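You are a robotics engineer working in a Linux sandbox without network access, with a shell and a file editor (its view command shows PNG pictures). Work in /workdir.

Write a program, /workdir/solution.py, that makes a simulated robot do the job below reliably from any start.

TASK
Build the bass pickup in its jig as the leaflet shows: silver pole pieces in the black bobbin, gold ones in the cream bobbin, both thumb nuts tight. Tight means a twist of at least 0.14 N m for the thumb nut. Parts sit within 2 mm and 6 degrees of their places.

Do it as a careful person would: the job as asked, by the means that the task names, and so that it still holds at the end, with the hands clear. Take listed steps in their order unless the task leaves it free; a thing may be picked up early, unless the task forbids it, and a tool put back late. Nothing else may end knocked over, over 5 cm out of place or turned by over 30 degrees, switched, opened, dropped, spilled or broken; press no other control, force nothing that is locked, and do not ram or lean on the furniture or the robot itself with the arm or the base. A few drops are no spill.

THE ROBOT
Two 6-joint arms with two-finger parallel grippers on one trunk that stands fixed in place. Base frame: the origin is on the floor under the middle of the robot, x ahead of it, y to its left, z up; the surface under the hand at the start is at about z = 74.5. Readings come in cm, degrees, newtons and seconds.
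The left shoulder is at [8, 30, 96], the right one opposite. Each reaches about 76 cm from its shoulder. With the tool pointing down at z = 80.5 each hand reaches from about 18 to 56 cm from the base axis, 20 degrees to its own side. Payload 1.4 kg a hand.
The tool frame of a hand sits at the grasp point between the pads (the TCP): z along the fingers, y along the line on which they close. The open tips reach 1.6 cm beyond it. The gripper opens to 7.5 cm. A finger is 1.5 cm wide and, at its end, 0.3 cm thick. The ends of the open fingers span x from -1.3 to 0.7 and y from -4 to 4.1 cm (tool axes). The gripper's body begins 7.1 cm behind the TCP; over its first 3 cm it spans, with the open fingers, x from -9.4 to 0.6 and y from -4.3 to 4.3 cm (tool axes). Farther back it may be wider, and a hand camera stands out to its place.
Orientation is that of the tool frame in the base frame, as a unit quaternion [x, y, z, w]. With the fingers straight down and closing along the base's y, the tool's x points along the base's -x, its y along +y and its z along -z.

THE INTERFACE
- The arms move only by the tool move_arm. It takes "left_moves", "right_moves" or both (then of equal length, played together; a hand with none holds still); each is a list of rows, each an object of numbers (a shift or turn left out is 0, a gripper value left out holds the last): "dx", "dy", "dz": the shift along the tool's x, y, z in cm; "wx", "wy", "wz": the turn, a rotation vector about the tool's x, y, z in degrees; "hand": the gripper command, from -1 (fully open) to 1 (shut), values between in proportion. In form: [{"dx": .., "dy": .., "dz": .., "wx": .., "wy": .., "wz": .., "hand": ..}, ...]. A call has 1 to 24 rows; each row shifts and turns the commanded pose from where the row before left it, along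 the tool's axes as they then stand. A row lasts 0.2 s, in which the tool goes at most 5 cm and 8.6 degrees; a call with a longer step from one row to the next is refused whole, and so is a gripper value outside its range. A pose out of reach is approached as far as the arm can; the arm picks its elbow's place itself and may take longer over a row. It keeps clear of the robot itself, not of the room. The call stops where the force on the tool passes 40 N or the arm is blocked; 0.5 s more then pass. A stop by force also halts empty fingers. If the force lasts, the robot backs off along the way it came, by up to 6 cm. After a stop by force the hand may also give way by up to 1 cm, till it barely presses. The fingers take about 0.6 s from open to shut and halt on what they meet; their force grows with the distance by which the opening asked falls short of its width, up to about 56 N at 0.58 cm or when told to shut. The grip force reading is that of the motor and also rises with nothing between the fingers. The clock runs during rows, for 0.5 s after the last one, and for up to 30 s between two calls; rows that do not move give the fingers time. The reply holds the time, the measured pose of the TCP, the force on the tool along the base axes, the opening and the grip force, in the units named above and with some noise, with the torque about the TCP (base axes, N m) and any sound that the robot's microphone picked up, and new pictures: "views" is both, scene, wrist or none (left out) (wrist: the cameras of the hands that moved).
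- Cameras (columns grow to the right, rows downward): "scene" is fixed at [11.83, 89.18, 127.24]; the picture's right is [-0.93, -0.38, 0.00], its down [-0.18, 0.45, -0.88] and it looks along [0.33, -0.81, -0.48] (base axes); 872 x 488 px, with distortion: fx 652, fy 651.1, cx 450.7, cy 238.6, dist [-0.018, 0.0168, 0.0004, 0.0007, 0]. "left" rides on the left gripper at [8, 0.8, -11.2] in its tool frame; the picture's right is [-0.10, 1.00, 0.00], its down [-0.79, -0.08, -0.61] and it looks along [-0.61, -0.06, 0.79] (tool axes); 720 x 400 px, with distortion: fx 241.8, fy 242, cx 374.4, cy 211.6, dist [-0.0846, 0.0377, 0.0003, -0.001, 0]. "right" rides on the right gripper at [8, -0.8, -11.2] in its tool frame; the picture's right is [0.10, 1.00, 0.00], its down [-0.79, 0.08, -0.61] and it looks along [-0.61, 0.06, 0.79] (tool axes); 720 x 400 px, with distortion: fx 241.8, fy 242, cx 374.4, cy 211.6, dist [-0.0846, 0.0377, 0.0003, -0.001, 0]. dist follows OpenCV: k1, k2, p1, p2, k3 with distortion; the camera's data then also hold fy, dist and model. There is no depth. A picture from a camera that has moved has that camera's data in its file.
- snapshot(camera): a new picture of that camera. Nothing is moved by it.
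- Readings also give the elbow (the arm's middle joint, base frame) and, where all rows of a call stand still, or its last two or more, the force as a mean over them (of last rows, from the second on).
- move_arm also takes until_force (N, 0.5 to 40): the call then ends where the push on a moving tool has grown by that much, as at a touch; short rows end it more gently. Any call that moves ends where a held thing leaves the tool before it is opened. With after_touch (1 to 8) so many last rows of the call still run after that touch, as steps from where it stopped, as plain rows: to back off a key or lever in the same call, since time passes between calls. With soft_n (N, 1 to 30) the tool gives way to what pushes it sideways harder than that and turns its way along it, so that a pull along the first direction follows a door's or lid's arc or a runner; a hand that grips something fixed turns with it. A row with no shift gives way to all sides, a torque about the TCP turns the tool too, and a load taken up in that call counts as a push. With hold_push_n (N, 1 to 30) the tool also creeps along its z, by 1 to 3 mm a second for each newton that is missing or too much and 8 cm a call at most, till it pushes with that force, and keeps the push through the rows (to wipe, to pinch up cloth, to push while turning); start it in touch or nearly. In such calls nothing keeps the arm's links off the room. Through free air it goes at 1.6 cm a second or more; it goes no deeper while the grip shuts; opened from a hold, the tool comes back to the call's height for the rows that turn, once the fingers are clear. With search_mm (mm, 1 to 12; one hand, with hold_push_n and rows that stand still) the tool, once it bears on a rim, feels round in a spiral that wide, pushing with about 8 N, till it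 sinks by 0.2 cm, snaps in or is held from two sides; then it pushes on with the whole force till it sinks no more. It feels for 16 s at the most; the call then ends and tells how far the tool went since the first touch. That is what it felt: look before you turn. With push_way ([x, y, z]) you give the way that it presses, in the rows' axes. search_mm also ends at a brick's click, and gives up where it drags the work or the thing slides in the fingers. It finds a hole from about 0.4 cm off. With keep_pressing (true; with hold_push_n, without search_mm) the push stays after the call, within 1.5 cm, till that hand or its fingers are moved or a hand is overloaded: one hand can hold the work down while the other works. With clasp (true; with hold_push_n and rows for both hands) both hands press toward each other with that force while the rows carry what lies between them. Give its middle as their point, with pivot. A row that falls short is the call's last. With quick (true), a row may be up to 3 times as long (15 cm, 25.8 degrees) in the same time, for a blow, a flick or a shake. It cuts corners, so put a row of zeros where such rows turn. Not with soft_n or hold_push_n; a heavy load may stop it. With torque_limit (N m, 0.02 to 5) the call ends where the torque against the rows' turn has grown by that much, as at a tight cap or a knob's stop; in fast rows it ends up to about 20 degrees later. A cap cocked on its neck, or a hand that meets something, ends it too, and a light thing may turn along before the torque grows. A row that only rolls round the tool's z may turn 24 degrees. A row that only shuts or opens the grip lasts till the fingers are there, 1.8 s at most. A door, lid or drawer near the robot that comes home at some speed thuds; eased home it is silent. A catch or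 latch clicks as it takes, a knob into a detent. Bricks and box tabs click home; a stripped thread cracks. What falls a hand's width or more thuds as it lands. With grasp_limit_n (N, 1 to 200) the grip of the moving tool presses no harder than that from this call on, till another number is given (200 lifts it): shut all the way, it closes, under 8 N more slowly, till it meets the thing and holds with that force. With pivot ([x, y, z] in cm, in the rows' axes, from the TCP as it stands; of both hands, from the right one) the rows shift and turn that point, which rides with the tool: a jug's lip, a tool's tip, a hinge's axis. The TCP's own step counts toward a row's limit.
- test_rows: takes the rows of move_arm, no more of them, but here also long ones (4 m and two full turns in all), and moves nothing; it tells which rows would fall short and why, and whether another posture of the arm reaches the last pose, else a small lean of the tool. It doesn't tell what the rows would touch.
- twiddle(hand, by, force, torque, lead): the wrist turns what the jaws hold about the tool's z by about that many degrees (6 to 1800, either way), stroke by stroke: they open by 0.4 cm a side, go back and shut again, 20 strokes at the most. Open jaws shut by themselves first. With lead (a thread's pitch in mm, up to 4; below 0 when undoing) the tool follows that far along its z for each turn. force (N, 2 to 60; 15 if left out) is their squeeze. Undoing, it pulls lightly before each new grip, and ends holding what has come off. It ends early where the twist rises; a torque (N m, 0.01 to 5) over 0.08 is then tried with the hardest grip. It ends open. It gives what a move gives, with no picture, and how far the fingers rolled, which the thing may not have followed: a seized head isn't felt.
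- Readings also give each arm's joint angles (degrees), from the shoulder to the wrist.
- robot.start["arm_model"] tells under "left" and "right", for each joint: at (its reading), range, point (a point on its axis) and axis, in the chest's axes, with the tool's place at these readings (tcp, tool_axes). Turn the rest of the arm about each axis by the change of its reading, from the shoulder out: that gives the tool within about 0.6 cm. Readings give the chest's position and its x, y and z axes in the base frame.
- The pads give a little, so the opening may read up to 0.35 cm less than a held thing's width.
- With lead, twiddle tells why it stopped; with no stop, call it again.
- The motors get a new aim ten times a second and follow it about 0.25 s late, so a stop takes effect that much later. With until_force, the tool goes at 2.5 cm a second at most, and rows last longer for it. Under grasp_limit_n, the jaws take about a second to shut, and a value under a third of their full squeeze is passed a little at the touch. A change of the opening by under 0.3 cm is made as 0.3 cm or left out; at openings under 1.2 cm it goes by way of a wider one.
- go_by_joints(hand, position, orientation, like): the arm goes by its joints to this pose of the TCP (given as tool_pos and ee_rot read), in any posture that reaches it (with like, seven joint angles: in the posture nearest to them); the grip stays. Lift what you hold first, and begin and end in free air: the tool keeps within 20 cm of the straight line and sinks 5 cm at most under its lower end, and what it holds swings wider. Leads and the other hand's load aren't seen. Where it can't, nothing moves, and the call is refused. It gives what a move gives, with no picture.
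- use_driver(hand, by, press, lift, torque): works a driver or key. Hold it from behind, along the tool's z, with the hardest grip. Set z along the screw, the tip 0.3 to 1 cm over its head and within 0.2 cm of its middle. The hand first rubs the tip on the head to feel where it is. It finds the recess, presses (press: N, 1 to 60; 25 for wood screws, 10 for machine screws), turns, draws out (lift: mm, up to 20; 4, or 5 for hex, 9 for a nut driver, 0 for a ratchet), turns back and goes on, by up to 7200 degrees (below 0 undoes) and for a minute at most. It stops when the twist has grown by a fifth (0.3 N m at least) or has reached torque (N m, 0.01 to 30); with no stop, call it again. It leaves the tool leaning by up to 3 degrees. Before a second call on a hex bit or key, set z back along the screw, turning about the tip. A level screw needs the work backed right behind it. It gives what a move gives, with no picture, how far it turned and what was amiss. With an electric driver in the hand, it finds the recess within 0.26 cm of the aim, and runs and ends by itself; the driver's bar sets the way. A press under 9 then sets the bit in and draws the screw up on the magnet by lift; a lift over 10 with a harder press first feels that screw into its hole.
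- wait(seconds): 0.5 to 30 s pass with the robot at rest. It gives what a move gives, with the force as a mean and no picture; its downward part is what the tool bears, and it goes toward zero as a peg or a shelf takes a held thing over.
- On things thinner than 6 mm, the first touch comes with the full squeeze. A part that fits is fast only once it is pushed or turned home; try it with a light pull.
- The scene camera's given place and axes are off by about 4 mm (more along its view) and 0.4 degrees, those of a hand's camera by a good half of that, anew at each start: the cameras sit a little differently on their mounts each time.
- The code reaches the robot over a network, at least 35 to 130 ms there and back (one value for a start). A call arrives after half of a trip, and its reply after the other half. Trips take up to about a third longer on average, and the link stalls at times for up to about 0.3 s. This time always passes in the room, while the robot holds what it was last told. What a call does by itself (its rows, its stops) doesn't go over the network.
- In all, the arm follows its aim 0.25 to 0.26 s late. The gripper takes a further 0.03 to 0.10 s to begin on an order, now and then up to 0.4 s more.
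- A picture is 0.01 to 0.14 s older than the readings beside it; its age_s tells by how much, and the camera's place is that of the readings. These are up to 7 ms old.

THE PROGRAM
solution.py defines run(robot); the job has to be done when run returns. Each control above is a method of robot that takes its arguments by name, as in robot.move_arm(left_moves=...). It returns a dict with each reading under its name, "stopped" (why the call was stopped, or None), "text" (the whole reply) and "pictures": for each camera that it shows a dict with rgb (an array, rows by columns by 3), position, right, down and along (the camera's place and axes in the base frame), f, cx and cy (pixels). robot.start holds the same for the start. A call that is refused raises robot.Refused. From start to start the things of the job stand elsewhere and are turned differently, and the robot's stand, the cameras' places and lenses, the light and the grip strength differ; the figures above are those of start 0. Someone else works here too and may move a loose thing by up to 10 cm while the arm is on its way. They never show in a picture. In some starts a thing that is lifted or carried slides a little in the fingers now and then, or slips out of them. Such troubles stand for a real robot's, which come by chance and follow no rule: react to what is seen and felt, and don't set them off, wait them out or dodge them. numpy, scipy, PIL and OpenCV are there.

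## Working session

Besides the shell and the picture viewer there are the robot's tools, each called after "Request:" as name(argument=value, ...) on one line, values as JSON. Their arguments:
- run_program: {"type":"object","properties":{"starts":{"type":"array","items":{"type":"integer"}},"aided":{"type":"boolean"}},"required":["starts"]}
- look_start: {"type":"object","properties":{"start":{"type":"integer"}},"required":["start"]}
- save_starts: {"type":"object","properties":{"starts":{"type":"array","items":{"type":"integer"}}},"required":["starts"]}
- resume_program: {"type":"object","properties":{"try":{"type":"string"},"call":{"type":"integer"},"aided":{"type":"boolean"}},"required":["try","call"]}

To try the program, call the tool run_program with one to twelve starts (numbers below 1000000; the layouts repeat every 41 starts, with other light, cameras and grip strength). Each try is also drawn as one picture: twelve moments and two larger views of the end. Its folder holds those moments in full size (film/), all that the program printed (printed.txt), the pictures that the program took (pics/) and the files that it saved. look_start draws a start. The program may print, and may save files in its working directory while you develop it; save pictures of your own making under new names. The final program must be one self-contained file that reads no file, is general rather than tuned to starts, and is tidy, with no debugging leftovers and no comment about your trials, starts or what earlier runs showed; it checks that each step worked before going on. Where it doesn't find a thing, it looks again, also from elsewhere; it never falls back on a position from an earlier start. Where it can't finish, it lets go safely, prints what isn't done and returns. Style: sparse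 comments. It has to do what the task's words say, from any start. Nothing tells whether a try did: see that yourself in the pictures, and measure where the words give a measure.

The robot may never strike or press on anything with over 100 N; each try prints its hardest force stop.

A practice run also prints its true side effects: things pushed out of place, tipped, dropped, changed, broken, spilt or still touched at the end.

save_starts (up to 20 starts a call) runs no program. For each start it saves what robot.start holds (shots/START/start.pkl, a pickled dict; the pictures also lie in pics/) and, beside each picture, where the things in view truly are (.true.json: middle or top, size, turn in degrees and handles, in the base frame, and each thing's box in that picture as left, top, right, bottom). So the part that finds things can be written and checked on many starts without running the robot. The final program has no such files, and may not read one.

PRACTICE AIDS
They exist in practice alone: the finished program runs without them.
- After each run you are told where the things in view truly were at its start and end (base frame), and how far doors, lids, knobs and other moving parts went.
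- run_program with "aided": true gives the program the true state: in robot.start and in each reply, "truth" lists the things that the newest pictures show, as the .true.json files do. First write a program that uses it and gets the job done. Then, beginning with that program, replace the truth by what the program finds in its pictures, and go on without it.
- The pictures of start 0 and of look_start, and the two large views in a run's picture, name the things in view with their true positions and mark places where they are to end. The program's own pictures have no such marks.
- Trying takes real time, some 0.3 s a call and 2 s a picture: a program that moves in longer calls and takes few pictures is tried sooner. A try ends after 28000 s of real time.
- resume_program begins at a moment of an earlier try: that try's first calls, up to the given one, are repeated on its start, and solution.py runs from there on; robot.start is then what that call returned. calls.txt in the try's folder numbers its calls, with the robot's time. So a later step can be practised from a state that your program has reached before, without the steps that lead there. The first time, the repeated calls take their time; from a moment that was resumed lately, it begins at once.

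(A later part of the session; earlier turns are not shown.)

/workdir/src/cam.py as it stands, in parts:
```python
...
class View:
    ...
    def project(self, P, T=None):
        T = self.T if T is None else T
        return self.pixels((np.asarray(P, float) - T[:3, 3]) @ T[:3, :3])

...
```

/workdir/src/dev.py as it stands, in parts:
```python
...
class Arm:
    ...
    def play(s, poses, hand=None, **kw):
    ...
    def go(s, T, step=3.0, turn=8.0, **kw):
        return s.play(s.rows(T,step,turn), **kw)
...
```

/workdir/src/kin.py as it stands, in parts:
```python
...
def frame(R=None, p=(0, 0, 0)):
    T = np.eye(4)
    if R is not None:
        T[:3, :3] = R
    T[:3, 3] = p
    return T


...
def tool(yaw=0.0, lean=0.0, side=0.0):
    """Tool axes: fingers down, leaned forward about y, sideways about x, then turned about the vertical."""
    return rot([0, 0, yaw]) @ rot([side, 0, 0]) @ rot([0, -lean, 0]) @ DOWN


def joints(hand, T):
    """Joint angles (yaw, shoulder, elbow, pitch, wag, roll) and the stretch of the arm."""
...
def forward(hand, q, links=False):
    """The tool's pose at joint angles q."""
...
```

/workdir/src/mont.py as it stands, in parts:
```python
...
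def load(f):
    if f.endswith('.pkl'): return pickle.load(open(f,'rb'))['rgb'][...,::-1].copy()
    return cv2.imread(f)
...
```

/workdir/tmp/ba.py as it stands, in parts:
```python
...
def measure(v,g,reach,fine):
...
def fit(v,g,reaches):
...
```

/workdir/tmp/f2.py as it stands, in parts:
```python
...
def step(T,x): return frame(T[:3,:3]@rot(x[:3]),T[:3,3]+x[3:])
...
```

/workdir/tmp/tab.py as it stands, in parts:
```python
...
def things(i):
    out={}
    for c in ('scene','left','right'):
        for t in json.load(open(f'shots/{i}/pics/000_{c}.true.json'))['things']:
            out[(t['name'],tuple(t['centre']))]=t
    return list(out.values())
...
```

View /workdir/tmp/m.png

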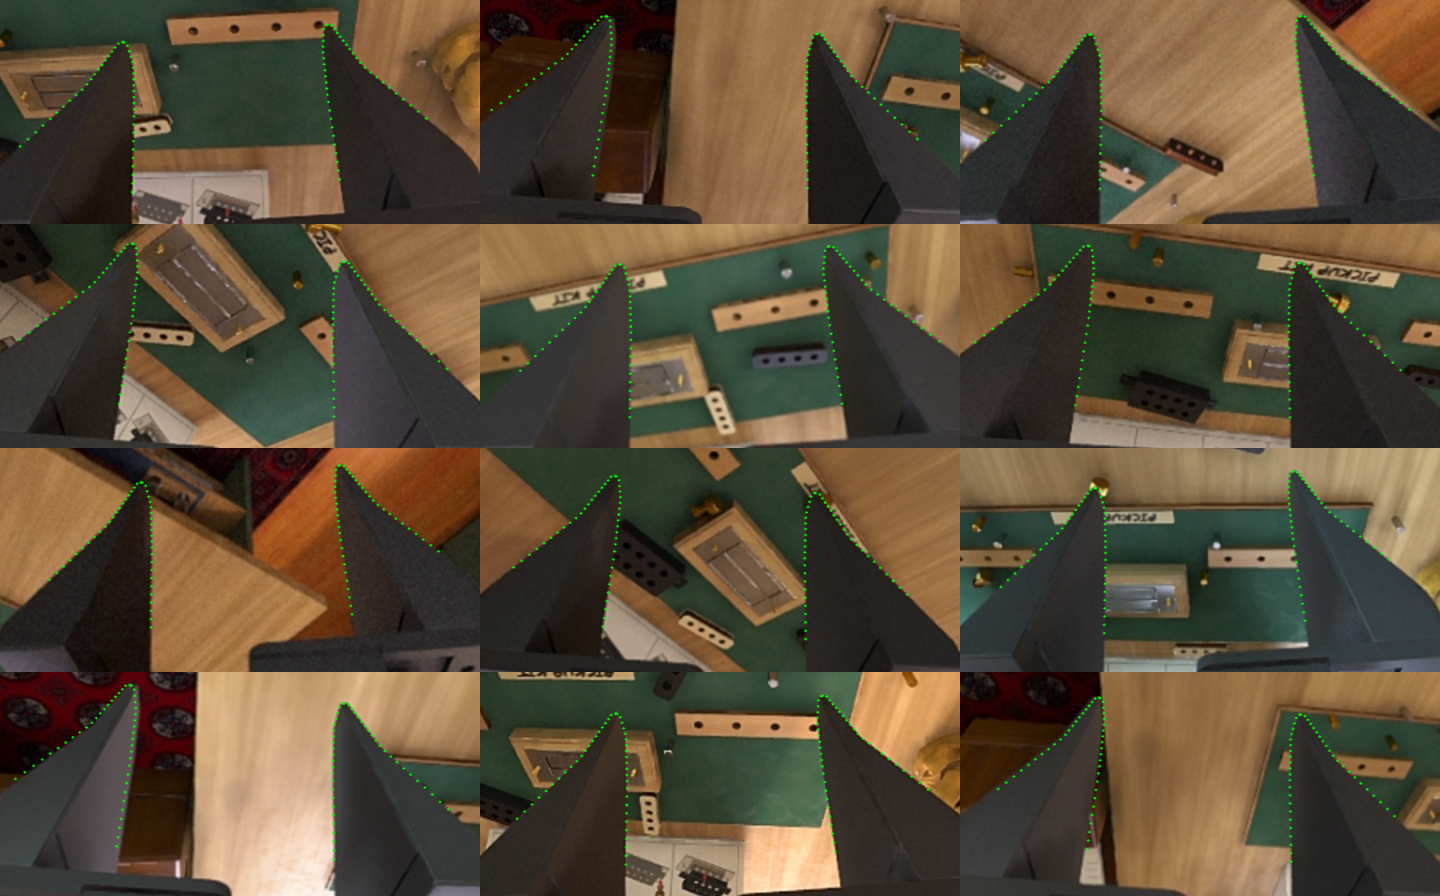

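```bash
cd /workdir; cat > tmp/f3.py <<'E'
import sys; sys.path.insert(0,'/workdir/src'); sys.path.insert(0,'/workdir/tmp')
import io,contextlib
with contextlib.redirect_stdout(io.StringIO()):
    exec(open('tmp/f2.py').read().split('ims=[]')[0])
import ba,tab
G,_=pickle.load(open('tmp/ba.pkl','rb'))
for v in V:
    b=[t for t in tab.things(v.i) if t['name']=='pickup baseplate']
    if not b: continue
    B=frame(rot([0,0,b[0]['yaw']+90]),(*b[0]['centre'][:2],0))
    d=(v.T[:3,3]-v.T0[:3,3])@v.T0[:3,:3]
    v.T=inv(B)@v.given
    try: n,e=ba.fit(v,G,(40,30,20,12,8,5,3,3))
    except Exception: continue
    if n<200 or e>.5: continue
    f0=v.f.copy()
    for it in range(6):
        m,q,nn,E,K,_=ba.measure(v,G,3,True); P=E[m,0]; fc=v.f.copy()
        def f(x):
            v.f=fc*(1+x[6]/100); r=((v.project(P,ba.step(v.T,x))-q)*nn).sum(1); v.f=fc; return r
        r=f(np.zeros(7)); J=np.stack([(f(np.eye(7)[i]*.01)-r)/.01 for i in range(7)],1); w=1/(1+(r/.4)**2)
        A=J.T@(J*w[:,None]); x=-np.linalg.solve(A,J.T@(w*r)); v.T=ba.step(v.T,x); v.f=fc*(1+x[6]/100)
    print(v.i,v.hand,'finger offset in cam axes',d.round(2),'n',n,'e %.2f -> %.2f'%(e,np.median(abs(r))),'f%% %.2f +- %.2f'%((v.f[0]/f0[0]-1)*100,.3*np.sqrt(np.linalg.inv(A)[6,6])))
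print([round(pickle.load(open(f'shots/{i}/start.pkl','rb'))['pictures']['scene']['f']) for i in range(20)])
E
python tmp/f3.py
```

```text
0 left finger offset in cam axes [ 0.45 -0.13 -0.05] n 503 e 0.12 -> 0.12 f% -0.12 +- 0.22
0 right finger offset in cam axes [0.19 0.19 0.5 ] n 448 e 0.16 -> 0.14 f% 1.09 +- 0.24
1 left finger offset in cam axes [0.02 0.13 0.38] n 472 e 0.16 -> 0.16 f% 0.21 +- 0.17
1 right finger offset in cam axes [-0.06  0.06  0.58] n 489 e 0.12 -> 0.11 f% -0.38 +- 0.23
2 left finger offset in cam axes [-0.23 -0.07  0.22] n 463 e 0.18 -> 0.18 f% -0.32 +- 0.58
2 right finger offset in cam axes [ 0.13 -0.    0.49] n 468 e 0.17 -> 0.17 f% -1.04 +- 0.39
3 left finger offset in cam axes [-0.13  0.35 -0.55] n 321 e 0.16 -> 0.15 f% 1.58 +- 0.36
3 right finger offset in cam axes [ 0.08 -0.13 -0.28] n 408 e 0.12 -> 0.10 f% -0.56 +- 0.28
4 left finger offset in cam axes [ 0.17 -0.01 -0.55] n 486 e 0.25 -> 0.24 f% -0.78 +- 0.68
4 right finger offset in cam axes [-0.    0.33  0.67] n 452 e 0.17 -> 0.16 f% 2.02 +- 0.38
5 left finger offset in cam axes [-0.07 -0.08  0.03] n 542 e 0.12 -> 0.12 f% -0.06 +- 0.26
5 right finger offset in cam axes [-0.08 -0.03 -0.21] n 515 e 0.14 -> 0.12 f% 1.02 +- 0.20
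6 left finger offset in cam axes [-0.01 -0.3  -0.37] n 435 e 0.13 -> 0.13 f% 0.22 +- 0.54
6 right finger offset in cam axes [ 0.18 -0.13  0.58] n 361 e 0.18 -> 0.17 f% 1.15 +- 0.30
7 left finger offset in cam axes [ 0.13  0.12 -0.51] n 472 e 0.17 -> 0.17 f% -0.42 +- 0.45
7 right finger offset in cam axes [ 0.16 -0.04  0.57] n 448 e 0.14 -> 0.12 f% 1.40 +- 0.30
8 left finger offset in cam axes [-0.24 -0.32 -0.23] n 549 e 0.18 -> 0.17 f% 0.74 +- 0.31
8 right finger offset in cam axes [-0.04 -0.21  0.47] n 490 e 0.16 -> 0.15 f% 0.87 +- 0.24
9 left finger offset in cam axes [-0.12 -0.2  -0.38] n 555 e 0.14 -> 0.13 f% -0.12 +- 0.26
9 right finger offset in cam axes [-0.13  0.14 -0.3 ] n 519 e 0.17 -> 0.17 f% -0.74 +- 0.33
10 left finger offset in cam axes [ 0.02 -0.17 -0.22] n 514 e 0.16 -> 0.16 f% 0.12 +- 0.17
10 right finger offset in cam axes [-0.2   0.02 -0.14] n 549 e 0.11 -> 0.11 f% -0.11 +- 0.20
11 left finger offset in cam axes [-0.02  0.15  0.04] n 523 e 0.18 -> 0.17 f% 0.61 +- 0.22
11 right finger offset in cam axes [0.01 0.07 0.63] n 429 e 0.17 -> 0.16 f% 0.86 +- 0.24
12 left finger offset in cam axes [-0.08 -0.17 -0.06] n 421 e 0.17 -> 0.17 f% 0.64 +- 0.36
12 right finger offset in cam axes [ 0.13  0.15 -0.06] n 478 e 0.18 -> 0.18 f% -0.69 +- 0.43
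13 left finger offset in cam axes [-0.18 -0.08 -0.08] n 470 e 0.12 -> 0.12 f% 0.38 +- 0.50
13 right finger offset in cam axes [-0.11  0.07  0.4 ] n 587 e 0.14 -> 0.14 f% -0.23 +- 0.29
14 left finger offset in cam axes [-0.02 -0.14 -0.06] n 539 e 0.16 -> 0.15 f% 0.31 +- 0.24
14 right finger offset in cam axes [0.33 0.21 0.05] n 526 e 0.21 -> 0.19 f% -0.93 +- 0.31
15 left finger offset in cam axes [-0.2  -0.04 -0.64] n 470 e 0.16 -> 0.16 f% -0.36 +- 0.42
15 right finger offset in cam axes [ 0.14  0.35 -0.64] n 289 e 0.27 -> 0.18 f% -0.98 +- 0.84
16 left finger offset in cam axes [-0.03 -0.09 -0.02] n 409 e 0.20 -> 0.19 f% 0.39 +- 0.49
16 right finger offset in cam axes [ 0.09 -0.03  0.66] n 531 e 0.16 -> 0.15 f% 1.04 +- 0.26
17 left finger offset in cam axes [ 0.05  0.   -0.37] n 505 e 0.15 -> 0.15 f% 0.19 +- 0.22
17 right finger offset in cam axes [0.08 0.08 0.05] n 551 e 0.14 -> 0.12 f% 0.83 +- 0.20
18 left finger offset in cam axes [-0.21 -0.01 -0.18] n 405 e 0.13 -> 0.12 f% 0.43 +- 0.60
18 right finger offset in cam axes [-0.18  0.1   0.57] n 478 e 0.20 -> 0.20 f% -0.42 +- 0.62
19 left finger offset in cam axes [-0.02 -0.04  0.24] n 459 e 0.13 -> 0.13 f% -0.21 +- 0.40
19 right finger offset in cam axes [-0.22 -0.04 -0.4 ] n 443 e 0.16 -> 0.16 f% -1.05 +- 0.41
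20 left finger offset in cam axes [-0.24 -0.03  0.07] n 578 e 0.16 -> 0.14 f% 0.28 +- 0.18
20 right finger offset in cam axes [ 0.21 -0.15 -0.6 ] n 524 e 0.17 -> 0.16 f% -0.84 +- 0.30
21 left finger offset in cam axes [-0.05  0.02 -0.3 ] n 416 e 0.21 -> 0.20 f% 0.21 +- 0.53
21 right finger offset in cam axes [0.31 0.02 0.77] n 507 e 0.15 -> 0.13 f% 0.88 +- 0.27
22 left finger offset in cam axes [-0.12 -0.    0.04] n 206 e 0.27 -> 0.29 f% 1.99 +- 0.69
22 right finger offset in cam axes [-0.11  0.16 -0.03] n 550 e 0.19 -> 0.19 f% 0.04 +- 0.36
23 left finger offset in cam axes [-0.26 -0.04 -0.1 ] n 439 e 0.21 -> 0.21 f% -1.04 +- 0.78
23 right finger offset in cam axes [-0.04 -0.    0.72] n 383 e 0.19 -> 0.15 f% 1.87 +- 0.39
24 left finger offset in cam axes [-0.06 -0.15 -0.1 ] n 499 e 0.16 -> 0.16 f% 0.63 +- 0.52
24 right finger offset in cam axes [ 0.13 -0.03  1.  ] n 451 e 0.17 -> 0.16 f% 0.98 +- 0.29
25 left finger offset in cam axes [-0.23  0.12 -0.19] n 374 e 0.17 -> 0.16 f% -2.76 +- 0.92
25 right finger offset in cam axes [-0.07  0.2  -0.36] n 345 e 0.18 -> 0.16 f% -5.06 +- 1.15
26 left finger offset in cam axes [ 0.02 -0.18 -0.01] n 438 e 0.19 -> 0.17 f% 0.23 +- 0.55
26 right finger offset in cam axes [-0.09 -0.14  0.18] n 509 e 0.18 -> 0.17 f% -0.31 +- 0.37
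27 left finger offset in cam axes [ 0.01  0.02 -0.12] n 485 e 0.15 -> 0.15 f% 0.22 +- 0.41
27 right finger offset in cam axes [0.19 0.1  0.05] n 494 e 0.20 -> 0.19 f% -0.38 +- 0.37
28 left finger offset in cam axes [-0.    0.03  0.13] n 369 e 0.21 -> 0.20 f% 1.15 +- 0.35
28 right finger offset in cam axes [-0.06 -0.09  0.51] n 484 e 0.18 -> 0.17 f% -0.16 +- 0.19
29 left finger offset in cam axes [-0.06 -0.08 -0.32] n 392 e 0.14 -> 0.14 f% -0.22 +- 0.44
29 right finger offset in cam axes [-0.1   0.14 -0.29] n 443 e 0.16 -> 0.15 f% -2.32 +- 1.02
31 left finger offset in cam axes [-0.06 -0.12 -0.18] n 585 e 0.14 -> 0.14 f% -0.05 +- 0.23
31 right finger offset in cam axes [0.01 0.07 0.02] n 510 e 0.18 -> 0.18 f% 1.15 +- 0.22
32 left finger offset in cam axes [-0.01  0.11 -0.41] n 501 e 0.17 -> 0.16 f% 1.29 +- 0.41
32 right finger offset in cam axes [ 0.15 -0.13  0.92] n 558 e 0.16 -> 0.14 f% 1.04 +- 0.22
33 left finger offset in cam axes [-0.22 -0.3  -0.4 ] n 409 e 0.14 -> 0.11 f% 1.16 +- 0.28
33 right finger offset in cam axes [ 0.02 -0.14  0.03] n 458 e 0.17 -> 0.16 f% -2.27 +- 0.51
34 left finger offset in cam axes [0.22 0.24 0.07] n 354 e 0.16 -> 0.17 f% -0.05 +- 0.38
34 right finger offset in cam axes [-0.41 -0.17 -0.05] n 503 e 0.21 -> 0.20 f% -0.26 +- 0.22
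35 left finger offset in cam axes [-0.06 -0.18  0.14] n 352 e 0.13 -> 0.12 f% 0.55 +- 0.28
35 right finger offset in cam axes [-0.03  0.09 -0.01] n 494 e 0.14 -> 0.14 f% 0.09 +- 0.19
36 left finger offset in cam axes [-0.01  0.15 -0.48] n 371 e 0.17 -> 0.16 f% 0.76 +- 0.37
36 right finger offset in cam axes [ 0.1   0.09 -0.85] n 498 e 0.12 -> 0.11 f% -0.63 +- 0.24
37 left finger offset in cam axes [ 0.34  0.1  -0.35] n 558 e 0.22 -> 0.19 f% 0.43 +- 0.15
37 right finger offset in cam axes [0.05 0.15 0.9 ] n 430 e 0.15 -> 0.15 f% 0.34 +- 0.25
38 left finger offset in cam axes [-0.15  0.09 -0.2 ] n 356 e 0.15 -> 0.15 f% 0.03 +- 0.56
38 right finger offset in cam axes [-0.17 -0.02  0.04] n 412 e 0.16 -> 0.13 f% 1.28 +- 0.29
39 left finger offset in cam axes [-0.15 -0.05 -0.06] n 518 e 0.21 -> 0.20 f% 0.76 +- 0.31
39 right finger offset in cam axes [0.01 0.1  0.04] n 580 e 0.17 -> 0.17 f% -0.14 +- 0.19
40 left finger offset in cam axes [ 0.14  0.07 -0.47] n 587 e 0.20 -> 0.20 f% 0.17 +- 0.26
40 right finger offset in cam axes [-0.25 -0.55  0.42] n 472 e 0.14 -> 0.13 f% 0.97 +- 0.24
41 left finger offset in cam axes [ 0.04  0.1  -0.46] n 478 e 0.14 -> 0.14 f% 0.27 +- 0.30
41 right finger offset in cam axes [-0.38  0.    0.84] n 408 e 0.18 -> 0.15 f% 0.98 +- 0.26
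42 left finger offset in cam axes [-0.14 -0.11  0.08] n 517 e 0.14 -> 0.14 f% 0.33 +- 0.16
42 right finger offset in cam axes [ 0.03  0.13 -0.18] n 569 e 0.16 -> 0.15 f% -0.57 +- 0.22
43 left finger offset in cam axes [-0.06 -0.15  0.14] n 489 e 0.18 -> 0.17 f% 0.20 +- 0.47
43 right finger offset in cam axes [-0.1   0.18 -0.07] n 505 e 0.16 -> 0.15 f% -0.92 +- 0.41
[652, 652, 640, 643, 537, 596, 598, 621, 652, 628, 613, 636, 627, 541, 605, 624, 602, 652, 598, 612]
```

```bash
cd /workdir; python tmp/err2.py | grep -E "Eqg"; cat > solution.py <<'E'
import sys
sys.path.insert(0,'/workdir/src')
from dev import *
def run(robot):
    out=sys.stdout; sys.stdout=open('log.txt','w')
    L=Arm(robot,'left'); rng=np.random.default_rng(0); D={}
    T0=frame(tool(0,15),(49,12,84)); L.go(T0); q0=joints('left',T0)[0]
    s=np.sign(joints('left',frame(None,(0,0,-1))@T0)[0]-q0); s[s==0]=1; print(q0,s)
    F=lambda q:forward('left',q)
    lag=np.array([.25,1,.7,.5,.45,.45])
    for name,d,n in (('big1',2*lag+1.,1),('big3',2*lag+1.,3),('small1',2*lag+.4,1),('mid2',2*lag+.7,2),('huge1',2*lag+2.,1)):
        E=[]
        for k in range(8):
            q=q0+rng.normal(0,.25,6)
            L.play([F(q-s*d/2)]+[F(q-s*d)]*4+[F(q-s*d*(1-(i+1)/n)) for i in range(n)]+[F(q)]*2)
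            E.append(np.r_[joints('left',L.pose)[0]-q,(L.pose-L.cmd)[:3,3]*10])
        E=np.array(E); print(name,'mean',E.mean(0),'std',E.std(0))
    for sg in (1,-1):
      q=q0.copy(); L.play([F(q-sg*s*1.5)]+[F(q-sg*s*3)]*3+[F(q-sg*s*1.5),F(q)]); a=joints('left',L.pose)[0]; print(a-q)
      for k in range(14):
        q=q+sg*s*.06; L.play([F(q)]); b=joints('left',L.pose)[0]; print(k,(b-a)*s,b-q); a=b
    sys.stdout=out
E
```

```text
left Eqg [ 0.13 -0.54 -0.54  0.24  0.5   0.17  0.27 -2.47  1.43 -1.65 -0.71  0.5   0.    0.12  0.04  0.64  1.53  0.  ] rms mm,deg [0.86 0.9  0.67 0.18 0.21 0.17]
right Eqg [-0.47  0.32 -0.36 -0.36 -0.09 -0.25  0.65  4.68 -7.27  4.29 -3.65  0.37 -0.   -0.16  0.65  0.1  -2.01  0.  ] rms mm,deg [1.59 3.28 0.57 0.2  0.22 0.2 ]
```

Request:
run_program(starts=[0,1], aided=true)

```text
start 0: the program crashed; ended at 78 s after 34 calls; force stops 0; side effects: none; picture: runs/011_start0/film.png
truly, at the start (base frame, cm): wound bobbin middle [38.6, 30.0, 76.0], turned 79.0 degrees; pole piece middle [47.1, 21.5, 76.5], turned -180.0 degrees; pole piece middle [35.7, -21.8, 75.6], turned 71.0 degrees; pole piece middle [48.8, 47.9, 75.6], turned 6.0 degrees; pole piece middle [37.8, 20.1, 76.5], turned 158.0 degrees; wound bobbin middle [57.3, 14.7, 76.0], turned 99.0 degrees; pole piece middle [28.6, -11.8, 75.6], turned -88.0 degrees; pole piece middle [30.2, 2.8, 75.6], turned -21.0 degrees; pole piece middle [42.8, 3.8, 76.5], turned 109.0 degrees; pole piece middle [29.2, 14.9, 75.6], turned -11.0 degrees; bass pickup cover middle [60.7, -8.7, 76.4], turned -115.0 degrees; thumb nut middle [48.6, -15.4, 76.4], turned -23.0 degrees; thumb nut middle [46.4, -0.1, 76.5], turned 63.0 degrees; pickup baseplate middle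 [49.5, 10.0, 78.2], turned -90.0 degrees; pickup kit board middle [49.5, 10.0, 76.1], turned -90.0 degrees; yellow band t-shirt middle [51.2, 60.8, 78.0], its own corners (two of the hem, then the upper outer ends) [[55.4, 63.4, 74.6], [51.5, 59.7, 74.6], [39.9, 63.5, 74.6], [48.2, 64.4, 74.6]], the middle of its top edge [48.1, 62.9, 80.3], 16% lying open
truly, at the end (base frame, cm): wound bobbin middle [38.6, 30.0, 76.0], turned 79.0 degrees; pole piece middle [47.1, 21.5, 76.5], turned -180.0 degrees; pole piece middle [35.7, -21.8, 75.6], turned 71.0 degrees; pole piece middle [48.8, 47.9, 75.6], turned 6.0 degrees; pole piece middle [37.8, 20.1, 76.5], turned 158.0 degrees; wound bobbin middle [57.3, 14.7, 76.0], turned 99.0 degrees; pole piece middle [28.6, -11.8, 75.6], turned -88.0 degrees; pole piece middle [30.2, 2.8, 75.6], turned -21.0 degrees; pole piece middle [42.8, 3.8, 76.5], turned 109.0 degrees; pole piece middle [29.2, 14.9, 75.6], turned -11.0 degrees; bass pickup cover middle [60.7, -8.7, 76.4], turned -115.0 degrees; thumb nut middle [48.6, -15.4, 76.4], turned -23.0 degrees; thumb nut middle [46.4, -0.1, 76.5], turned 63.0 degrees; pickup baseplate middle [49.5, 10.0, 78.2], turned -90.0 degrees; pickup kit board middle [49.5, 10.0, 76.1], turned -90.0 degrees; pickup leaflet middle [78.0, 10.0, 87.8], turned -90.0 degrees
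Traceback (most recent call last):
  File "solution.py", line 15, in run
    L.play([F(q-s*d/2)]+[F(q-s*d)]*4+[F(q-s*d*(1-(i+1)/n)) for i in range(n)]+[F(q)]*2)
    ~~~~~~^^^^^^^^^^^^^^^^^^^^^^^^^^^^^^^^^^^^^^^^^^^^^^^^^^^^^^^^^^^^^^^^^^^^^^^^^^^^^
  File "/workdir/src/dev.py", line 25, in play
    s.take(s.robot.move_arm(**{s.hand+'_moves':rows}, **kw))
           ~~~~~~~~~~~~~~~~^^^^^^^^^^^^^^^^^^^^^^^^^^^^^^^^
Refused: row 6 steps farther than a row can; nothing moved

start 1: the program crashed; ended at 76 s after 34 calls; force stops 0; side effects: none; picture: runs/011_start1/film.png
truly, at the start (base frame, cm): wound bobbin middle [59.9, -2.1, 75.6], turned 50.0 degrees; pole piece middle [59.0, -28.6, 76.5], turned -74.0 degrees; pole piece middle [32.2, -31.1, 75.0], turned -140.0 degrees; pole piece middle [69.9, -6.4, 75.6], turned 68.0 degrees; pole piece middle [59.5, -11.2, 76.5], turned -99.0 degrees; wound bobbin middle [57.5, -40.0, 76.0], turned 93.0 degrees; pole piece middle [36.5, -33.4, 76.5], turned -150.0 degrees; pole piece middle [18.1, -32.4, 75.6], turned 107.0 degrees; pole piece middle [24.9, -31.0, 75.6], turned 69.0 degrees; pole piece middle [47.4, -25.6, 76.5], turned -22.0 degrees; bass pickup cover middle [46.5, -55.6, 76.4], turned 27.0 degrees; thumb nut middle [37.3, -46.5, 76.9], turned -135.0 degrees; thumb nut middle [40.9, -24.7, 76.5], turned 84.0 degrees; pickup baseplate middle [49.1, -35.0, 78.2], turned -135.0 degrees; pickup kit board middle [49.1, -35.0, 76.1], turned -135.0 degrees; pickup leaflet middle [69.3, -55.1, 87.8], turned -135.0 degrees
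truly, at the end (base frame, cm): wound bobbin middle [59.9, -2.1, 75.6], turned 50.0 degrees; pole piece middle [59.0, -28.6, 76.5], turned -74.0 degrees; pole piece middle [32.2, -31.1, 75.0], turned -140.0 degrees; pole piece middle [69.9, -6.4, 75.6], turned 68.0 degrees; pole piece middle [59.5, -11.2, 76.5], turned -99.0 degrees; wound bobbin middle [57.5, -40.0, 76.0], turned 93.0 degrees; pole piece middle [36.5, -33.4, 76.5], turned -150.0 degrees; pole piece middle [18.1, -32.4, 75.6], turned 107.0 degrees; pole piece middle [24.9, -31.0, 75.6], turned 69.0 degrees; pole piece middle [47.4, -25.6, 76.5], turned -22.0 degrees; bass pickup cover middle [46.5, -55.6, 76.4], turned 27.0 degrees; thumb nut middle [37.3, -46.5, 76.9], turned -135.0 degrees; thumb nut middle [40.9, -24.7, 76.5], turned 84.0 degrees; pickup baseplate middle [49.1, -35.0, 78.2], turned -135.0 degrees; pickup kit board middle [49.1, -35.0, 76.1], turned -135.0 degrees; yellow band t-shirt middle [86.3, -0.3, 78.0], its own corners (two of the hem, then the upper outer ends) [[91.1, -1.3, 74.6], [85.7, -1.2, 74.6], [80.2, 9.7, 74.6], [86.7, 4.4, 74.6]], the middle of its top edge [85.5, 3.5, 80.3], 16% lying open
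Traceback (most recent call last):
  File "solution.py", line 15, in run
    L.play([F(q-s*d/2)]+[F(q-s*d)]*4+[F(q-s*d*(1-(i+1)/n)) for i in range(n)]+[F(q)]*2)
    ~~~~~~^^^^^^^^^^^^^^^^^^^^^^^^^^^^^^^^^^^^^^^^^^^^^^^^^^^^^^^^^^^^^^^^^^^^^^^^^^^^^
  File "/workdir/src/dev.py", line 25, in play
    s.take(s.robot.move_arm(**{s.hand+'_moves':rows}, **kw))
           ~~~~~~~~~~~~~~~~^^^^^^^^^^^^^^^^^^^^^^^^^^^^^^^^
Refused: row 6 steps farther than a row can; nothing moved
```

```bash
cd /workdir; cat runs/011_start0/log.txt runs/011_start1/log.txt; ls -la --time-style=full-iso runs/011_start0/solution.py runs/011_start0/log.txt runs/011_start1/solution.py runs/011_start1/log.txt
```

```text
[-22.74  44.26  74.49  47.37   5.74  22.04] [ 1.  1.  1. -1.  1.  1.]
big1 mean [-0.25 -1.22 -0.48  0.22 -0.43 -0.32  2.45 -4.39 11.68] std [0.1  0.2  0.4  0.29 0.12 0.09 0.74 0.74 0.86]
big3 mean [-0.11 -0.88 -0.35  0.3  -0.53 -0.41  1.22 -2.89  8.34] std [0.07 0.22 0.43 0.32 0.11 0.09 0.86 0.66 1.51]
small1 mean [-0.19 -0.9  -0.56  0.38 -0.43 -0.24  1.85 -3.65  9.51] std [0.05 0.1  0.43 0.36 0.1  0.15 0.69 0.62 1.42]
mid2 mean [-0.15 -1.12 -0.13 -0.01 -0.44 -0.32  1.79 -3.23  9.36] std [0.09 0.13 0.22 0.25 0.11 0.07 0.61 0.56 0.45]
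[-22.74  44.26  74.49  47.37   5.74  22.04] [ 1.  1.  1. -1.  1.  1.]
big1 mean [-0.37 -1.08 -0.35  0.03 -0.57 -0.31  1.76 -5.6  10.03] std [0.13 0.24 0.22 0.22 0.1  0.12 0.65 0.98 1.75]
big3 mean [-0.25 -1.08 -0.17  0.15 -0.62 -0.4   0.81 -4.21  9.18] std [0.09 0.14 0.22 0.18 0.1  0.1  0.34 0.57 0.73]
small1 mean [-0.19 -1.02 -0.4   0.13 -0.53 -0.38  2.17 -4.    9.83] std [0.05 0.17 0.13 0.23 0.11 0.13 0.55 0.47 1.61]
mid2 mean [-0.27 -1.12 -0.26  0.1  -0.64 -0.49  1.36 -4.62  9.92] std [0.11 0.13 0.26 0.18 0.14 0.12 0.68 0.62 0.95]
-rw-r--r-- 1 agent agent  540 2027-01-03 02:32:14.304614339 +0000 runs/011_start0/log.txt
-rw-r--r-- 1 agent agent 1143 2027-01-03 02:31:17.357908867 +0000 runs/011_start0/solution.py
-rw-r--r-- 1 agent agent  540 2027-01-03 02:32:14.220614335 +0000 runs/011_start1/log.txt
-rw-r--r-- 1 agent agent 1143 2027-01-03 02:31:17.233574048 +0000 runs/011_start1/solution.py
```

```bash
cd /workdir; cat > solution.py <<'E'
import sys
sys.path.insert(0,'/workdir/src')
from dev import *
def run(robot):
    out=sys.stdout; sys.stdout=open('log.txt','w')
    L=Arm(robot,'left'); rng=np.random.default_rng(0); D={}
    T0=frame(tool(0,15),(49,12,84)); L.go(T0); q0=joints('left',T0)[0]
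    s=np.sign(joints('left',frame(None,(0,0,-1))@T0)[0]-q0); s[s==0]=1; print(q0,s)
    F=lambda q:forward('left',q)
    lag=np.array([.25,1,.7,.5,.45,.45])
    d=2*lag+.7
    for name,n in (('same2',2),('slow10',10)):
        E=[]
        for k in range(6):
            q=q0
            L.play([F(q-s*d/2)]+[F(q-s*d)]*4+[F(q-s*d*(1-(i+1)/n)) for i in range(n)]+[F(q)]*2)
            E.append(np.r_[joints('left',L.pose)[0]-q,(L.pose-L.cmd)[:3,3]*10])
        E=np.array(E); print(name,'mean',E.mean(0),'std',E.std(0)); print(E)
    for sg in (1,-1):
      q=q0.copy(); L.play([F(q-sg*s*1.5)]+[F(q-sg*s*3)]*3+[F(q-sg*s*1.5),F(q)]); a=joints('left',L.pose)[0]; print(a-q)
      for k in range(20):
        q=q+sg*s*.06; L.play([F(q)]); b=joints('left',L.pose)[0]; print(k,(b-a)*s*sg,(q-b)*s*sg); a=b
    sys.stdout=out
E
```

```text
(no output)
```

Request:
run_program(starts=[0], aided=true)

```text
start 0: the program ran to its end; ended at 77 s after 55 calls; force stops 0; side effects: none; picture: runs/012_start0/film.png
truly, at the start (base frame, cm): wound bobbin middle [38.6, 30.0, 76.0], turned 79.0 degrees; pole piece middle [47.1, 21.5, 76.5], turned -180.0 degrees; pole piece middle [35.7, -21.8, 75.6], turned 71.0 degrees; pole piece middle [48.8, 47.9, 75.6], turned 6.0 degrees; pole piece middle [37.8, 20.1, 76.5], turned 158.0 degrees; wound bobbin middle [57.3, 14.7, 76.0], turned 99.0 degrees; pole piece middle [28.6, -11.8, 75.6], turned -88.0 degrees; pole piece middle [30.2, 2.8, 75.6], turned -21.0 degrees; pole piece middle [42.8, 3.8, 76.5], turned 109.0 degrees; pole piece middle [29.2, 14.9, 75.6], turned -11.0 degrees; bass pickup cover middle [60.7, -8.7, 76.4], turned -115.0 degrees; thumb nut middle [48.6, -15.4, 76.4], turned -23.0 degrees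; thumb nut middle [46.4, -0.1, 76.5], turned 63.0 degrees; pickup baseplate middle [49.5, 10.0, 78.2], turned -90.0 degrees; pickup kit board middle [49.5, 10.0, 76.1], turned -90.0 degrees; yellow band t-shirt middle [51.2, 60.8, 78.0], its own corners (two of the hem, then the upper outer ends) [[55.4, 63.4, 74.6], [51.5, 59.7, 74.6], [39.9, 63.5, 74.6], [48.2, 64.4, 74.6]], the middle of its top edge [48.1, 62.9, 80.3], 16% lying open
truly, at the end (base frame, cm): wound bobbin middle [38.6, 30.0, 76.0], turned 79.0 degrees; pole piece middle [47.1, 21.5, 76.5], turned -180.0 degrees; pole piece middle [35.7, -21.8, 75.6], turned 71.0 degrees; pole piece middle [48.8, 47.9, 75.6], turned 6.0 degrees; pole piece middle [37.8, 20.1, 76.5], turned 158.0 degrees; wound bobbin middle [57.3, 14.7, 76.0], turned 99.0 degrees; pole piece middle [28.6, -11.8, 75.6], turned -88.0 degrees; pole piece middle [30.2, 2.8, 75.6], turned -21.0 degrees; pole piece middle [42.8, 3.8, 76.5], turned 109.0 degrees; pole piece middle [29.2, 14.9, 75.6], turned -11.0 degrees; bass pickup cover middle [60.7, -8.7, 76.4], turned -115.0 degrees; thumb nut middle [48.6, -15.4, 76.4], turned -23.0 degrees; thumb nut middle [46.4, -0.1, 76.5], turned 63.0 degrees; pickup baseplate middle [49.5, 10.0, 78.2], turned -90.0 degrees; pickup kit board middle [49.5, 10.0, 76.1], turned -90.0 degrees; pickup leaflet middle [78.0, 10.0, 87.8], turned -90.0 degrees
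```

```bash
cd /workdir; cat runs/012_start0/log.txt
```

```text
[-22.74  44.26  74.49  47.37   5.74  22.04] [ 1.  1.  1. -1.  1.  1.]
same2 mean [-0.2  -1.04 -0.38  0.28 -0.44 -0.32  1.57 -3.58  9.75] std [0.07 0.12 0.08 0.13 0.13 0.1  0.57 0.51 0.81]
[[-0.25 -0.92 -0.49  0.14 -0.5  -0.44  2.2  -4.4   9.4 ]
 [-0.25 -1.05 -0.34  0.23 -0.53 -0.32  1.3  -4.2   9.7 ]
 [-0.2  -0.95 -0.36  0.25 -0.3  -0.16  1.6  -3.3   9.  ]
 [-0.26 -1.04 -0.27  0.28 -0.22 -0.46  1.1  -3.1   9.3 ]
 [-0.07 -1.27 -0.35  0.21 -0.56 -0.27  2.4  -3.2  11.5 ]
 [-0.17 -0.98 -0.47  0.56 -0.52 -0.27  0.8  -3.3   9.6 ]]
slow10 mean [-0.   -0.96 -0.5   0.52 -0.67 -0.42  1.4  -2.42  9.58] std [0.06 0.18 0.29 0.23 0.22 0.07 0.51 0.58 0.84]
[[-0.07 -0.8  -0.39  0.33 -0.44 -0.38  1.4  -2.3   7.9 ]
 [ 0.08 -1.01 -0.57  0.56 -0.54 -0.52  2.1  -1.5  10.3 ]
 [-0.04 -1.31  0.06  0.16 -0.73 -0.5   0.6  -2.5   9.9 ]
 [-0.05 -0.91 -0.49  0.61 -0.59 -0.38  0.9  -2.4   9.2 ]
 [-0.   -0.79 -0.88  0.87 -0.6  -0.42  1.7  -2.3   9.9 ]
 [ 0.06 -0.92 -0.72  0.63 -1.13 -0.31  1.7  -3.5  10.3 ]]
[-0.19 -1.03 -0.53  0.68 -0.5  -0.14]
0 [ 0.14  0.37 -0.01  0.01 -0.06 -0.11] [0.11 0.73 0.61 0.74 0.61 0.32]
1 [ 0.04 -0.02  0.   -0.01  0.    0.07] [0.13 0.8  0.66 0.81 0.67 0.3 ]
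2 [ 0.01 -0.01  0.11  0.1  -0.   -0.01] [0.18 0.87 0.61 0.77 0.73 0.37]
3 [ 0.12  0.02 -0.06 -0.07  0.37  0.18] [0.11 0.91 0.73 0.9  0.42 0.25]
4 [ 0.08 -0.01  0.07  0.1  -0.11  0.05] [0.1  0.98 0.72 0.85 0.59 0.26]
5 [ 0.   -0.01 -0.01 -0.02  0.    0.  ] [0.16 1.05 0.8  0.93 0.65 0.32]
6 [ 0.16  0.36  0.11  0.11 -0.02  0.21] [0.06 0.75 0.75 0.88 0.73 0.17]
7 [ 0.06  0.04 -0.01  0.04 -0.    0.05] [0.06 0.76 0.81 0.9  0.79 0.18]
8 [ 0.02 -0.    0.07  0.07 -0.01 -0.02] [0.09 0.82 0.8  0.89 0.86 0.26]
9 [ 0.14 -0.01 -0.03 -0.07  0.08 -0.04] [0.01 0.9  0.89 1.03 0.83 0.36]
10 [ 0.04 -0.03  0.11  0.19  0.03 -0.05] [0.03 0.99 0.84 0.9  0.86 0.47]
11 [0.01 0.18 0.25 0.18 0.31 0.32] [0.09 0.87 0.65 0.78 0.61 0.21]
12 [ 0.11  0.12 -0.    0.01 -0.05  0.02] [0.04 0.81 0.71 0.82 0.72 0.25]
13 [ 0.03 -0.01  0.09  0.08 -0.01 -0.03] [0.07 0.88 0.69 0.8  0.79 0.34]
14 [ 0.02 -0.01  0.06  0.05 -0.01 -0.02] [0.1  0.94 0.69 0.81 0.85 0.43]
15 [ 0.15  0.16  0.11  0.14 -0.03  0.32] [0.02 0.85 0.64 0.73 0.94 0.16]
16 [-0.04  0.06  0.02  0.03  0.12  0.03] [0.12 0.85 0.68 0.76 0.89 0.19]
17 [ 0.23 -0.09  0.13  0.06 -0.03 -0.  ] [-0.05  1.    0.61  0.77  0.97  0.25]
18 [-0.02  0.12 -0.07 -0.02  0.21 -0.12] [0.03 0.94 0.73 0.84 0.83 0.43]
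19 [ 0.06 -0.    0.05  0.05  0.    0.06] [0.03 1.01 0.74 0.86 0.89 0.43]
[0.3  1.34 0.09 0.37 0.27 0.46]
0 [ 0.05  0.28 -0.11 -0.15 -0.12  0.21] [ 0.3   1.12  0.26 -0.15  0.44  0.31]
1 [ 0.06 -0.02  0.21  0.18  0.    0.06] [ 0.3   1.21  0.11 -0.28  0.5   0.32]
2 [ 0.11  0.14  0.17 -0.09  0.05 -0.1 ] [ 0.25  1.12  0.   -0.13  0.51  0.47]
3 [-0.01 -0.01  0.03  0.03  0.29  0.21] [ 0.32  1.2   0.03 -0.1   0.28  0.32]
4 [ 0.07 -0.01  0.12  0.12  0.28  0.25] [ 0.32  1.27 -0.03 -0.16  0.07  0.13]
5 [-0.06  0.09 -0.07 -0.03  0.12  0.05] [ 0.44  1.24  0.1  -0.07  0.01  0.14]
6 [ 0.11  0.09  0.23  0.11 -0.12 -0.09] [ 0.38  1.21 -0.07 -0.12  0.18  0.29]
7 [-0.03 -0.08  0.07  0.11  0.06  0.02] [ 0.48  1.35 -0.08 -0.17  0.19  0.34]
8 [0.06 0.04 0.09 0.19 0.16 0.15] [ 0.47  1.37 -0.11 -0.3   0.09  0.25]
9 [ 0.1   0.09 -0.16 -0.11  0.1   0.01] [ 0.43  1.34  0.11 -0.13  0.05  0.3 ]
10 [0.   0.37 0.21 0.2  0.01 0.36] [ 0.49  1.03 -0.05 -0.27  0.1  -0.  ]
11 [ 0.04 -0.01  0.   -0.01 -0.01 -0.04] [ 0.51  1.1   0.01 -0.2   0.17  0.1 ]
12 [ 0.11  0.01  0.16  0.18 -0.01  0.01] [ 0.47  1.15 -0.09 -0.32  0.24  0.15]
13 [ 0.08  0.05  0.09  0.04 -0.05  0.05] [ 0.45  1.15 -0.12 -0.3   0.35  0.16]
14 [-0.04  0.15 -0.2  -0.09  0.41  0.34] [ 0.55  1.06  0.14 -0.15 -0.   -0.12]
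15 [ 0.06  0.06 -0.09 -0.08 -0.18 -0.15] [ 0.55  1.06  0.29 -0.01  0.23  0.09]
16 [ 0.1  -0.23  0.53  0.41  0.03  0.  ] [ 0.5   1.35 -0.18 -0.36  0.26  0.15]
17 [-0.01  0.   -0.03 -0.03  0.    0.01] [ 0.57  1.41 -0.09 -0.27  0.32  0.2 ]
18 [0.16 0.08 0.29 0.23 0.05 0.07] [ 0.47  1.39 -0.33 -0.44  0.33  0.19]
19 [-0.02  0.25 -0.13 -0.12  0.29  0.11] [ 0.55  1.2  -0.13 -0.26  0.1   0.15]
```

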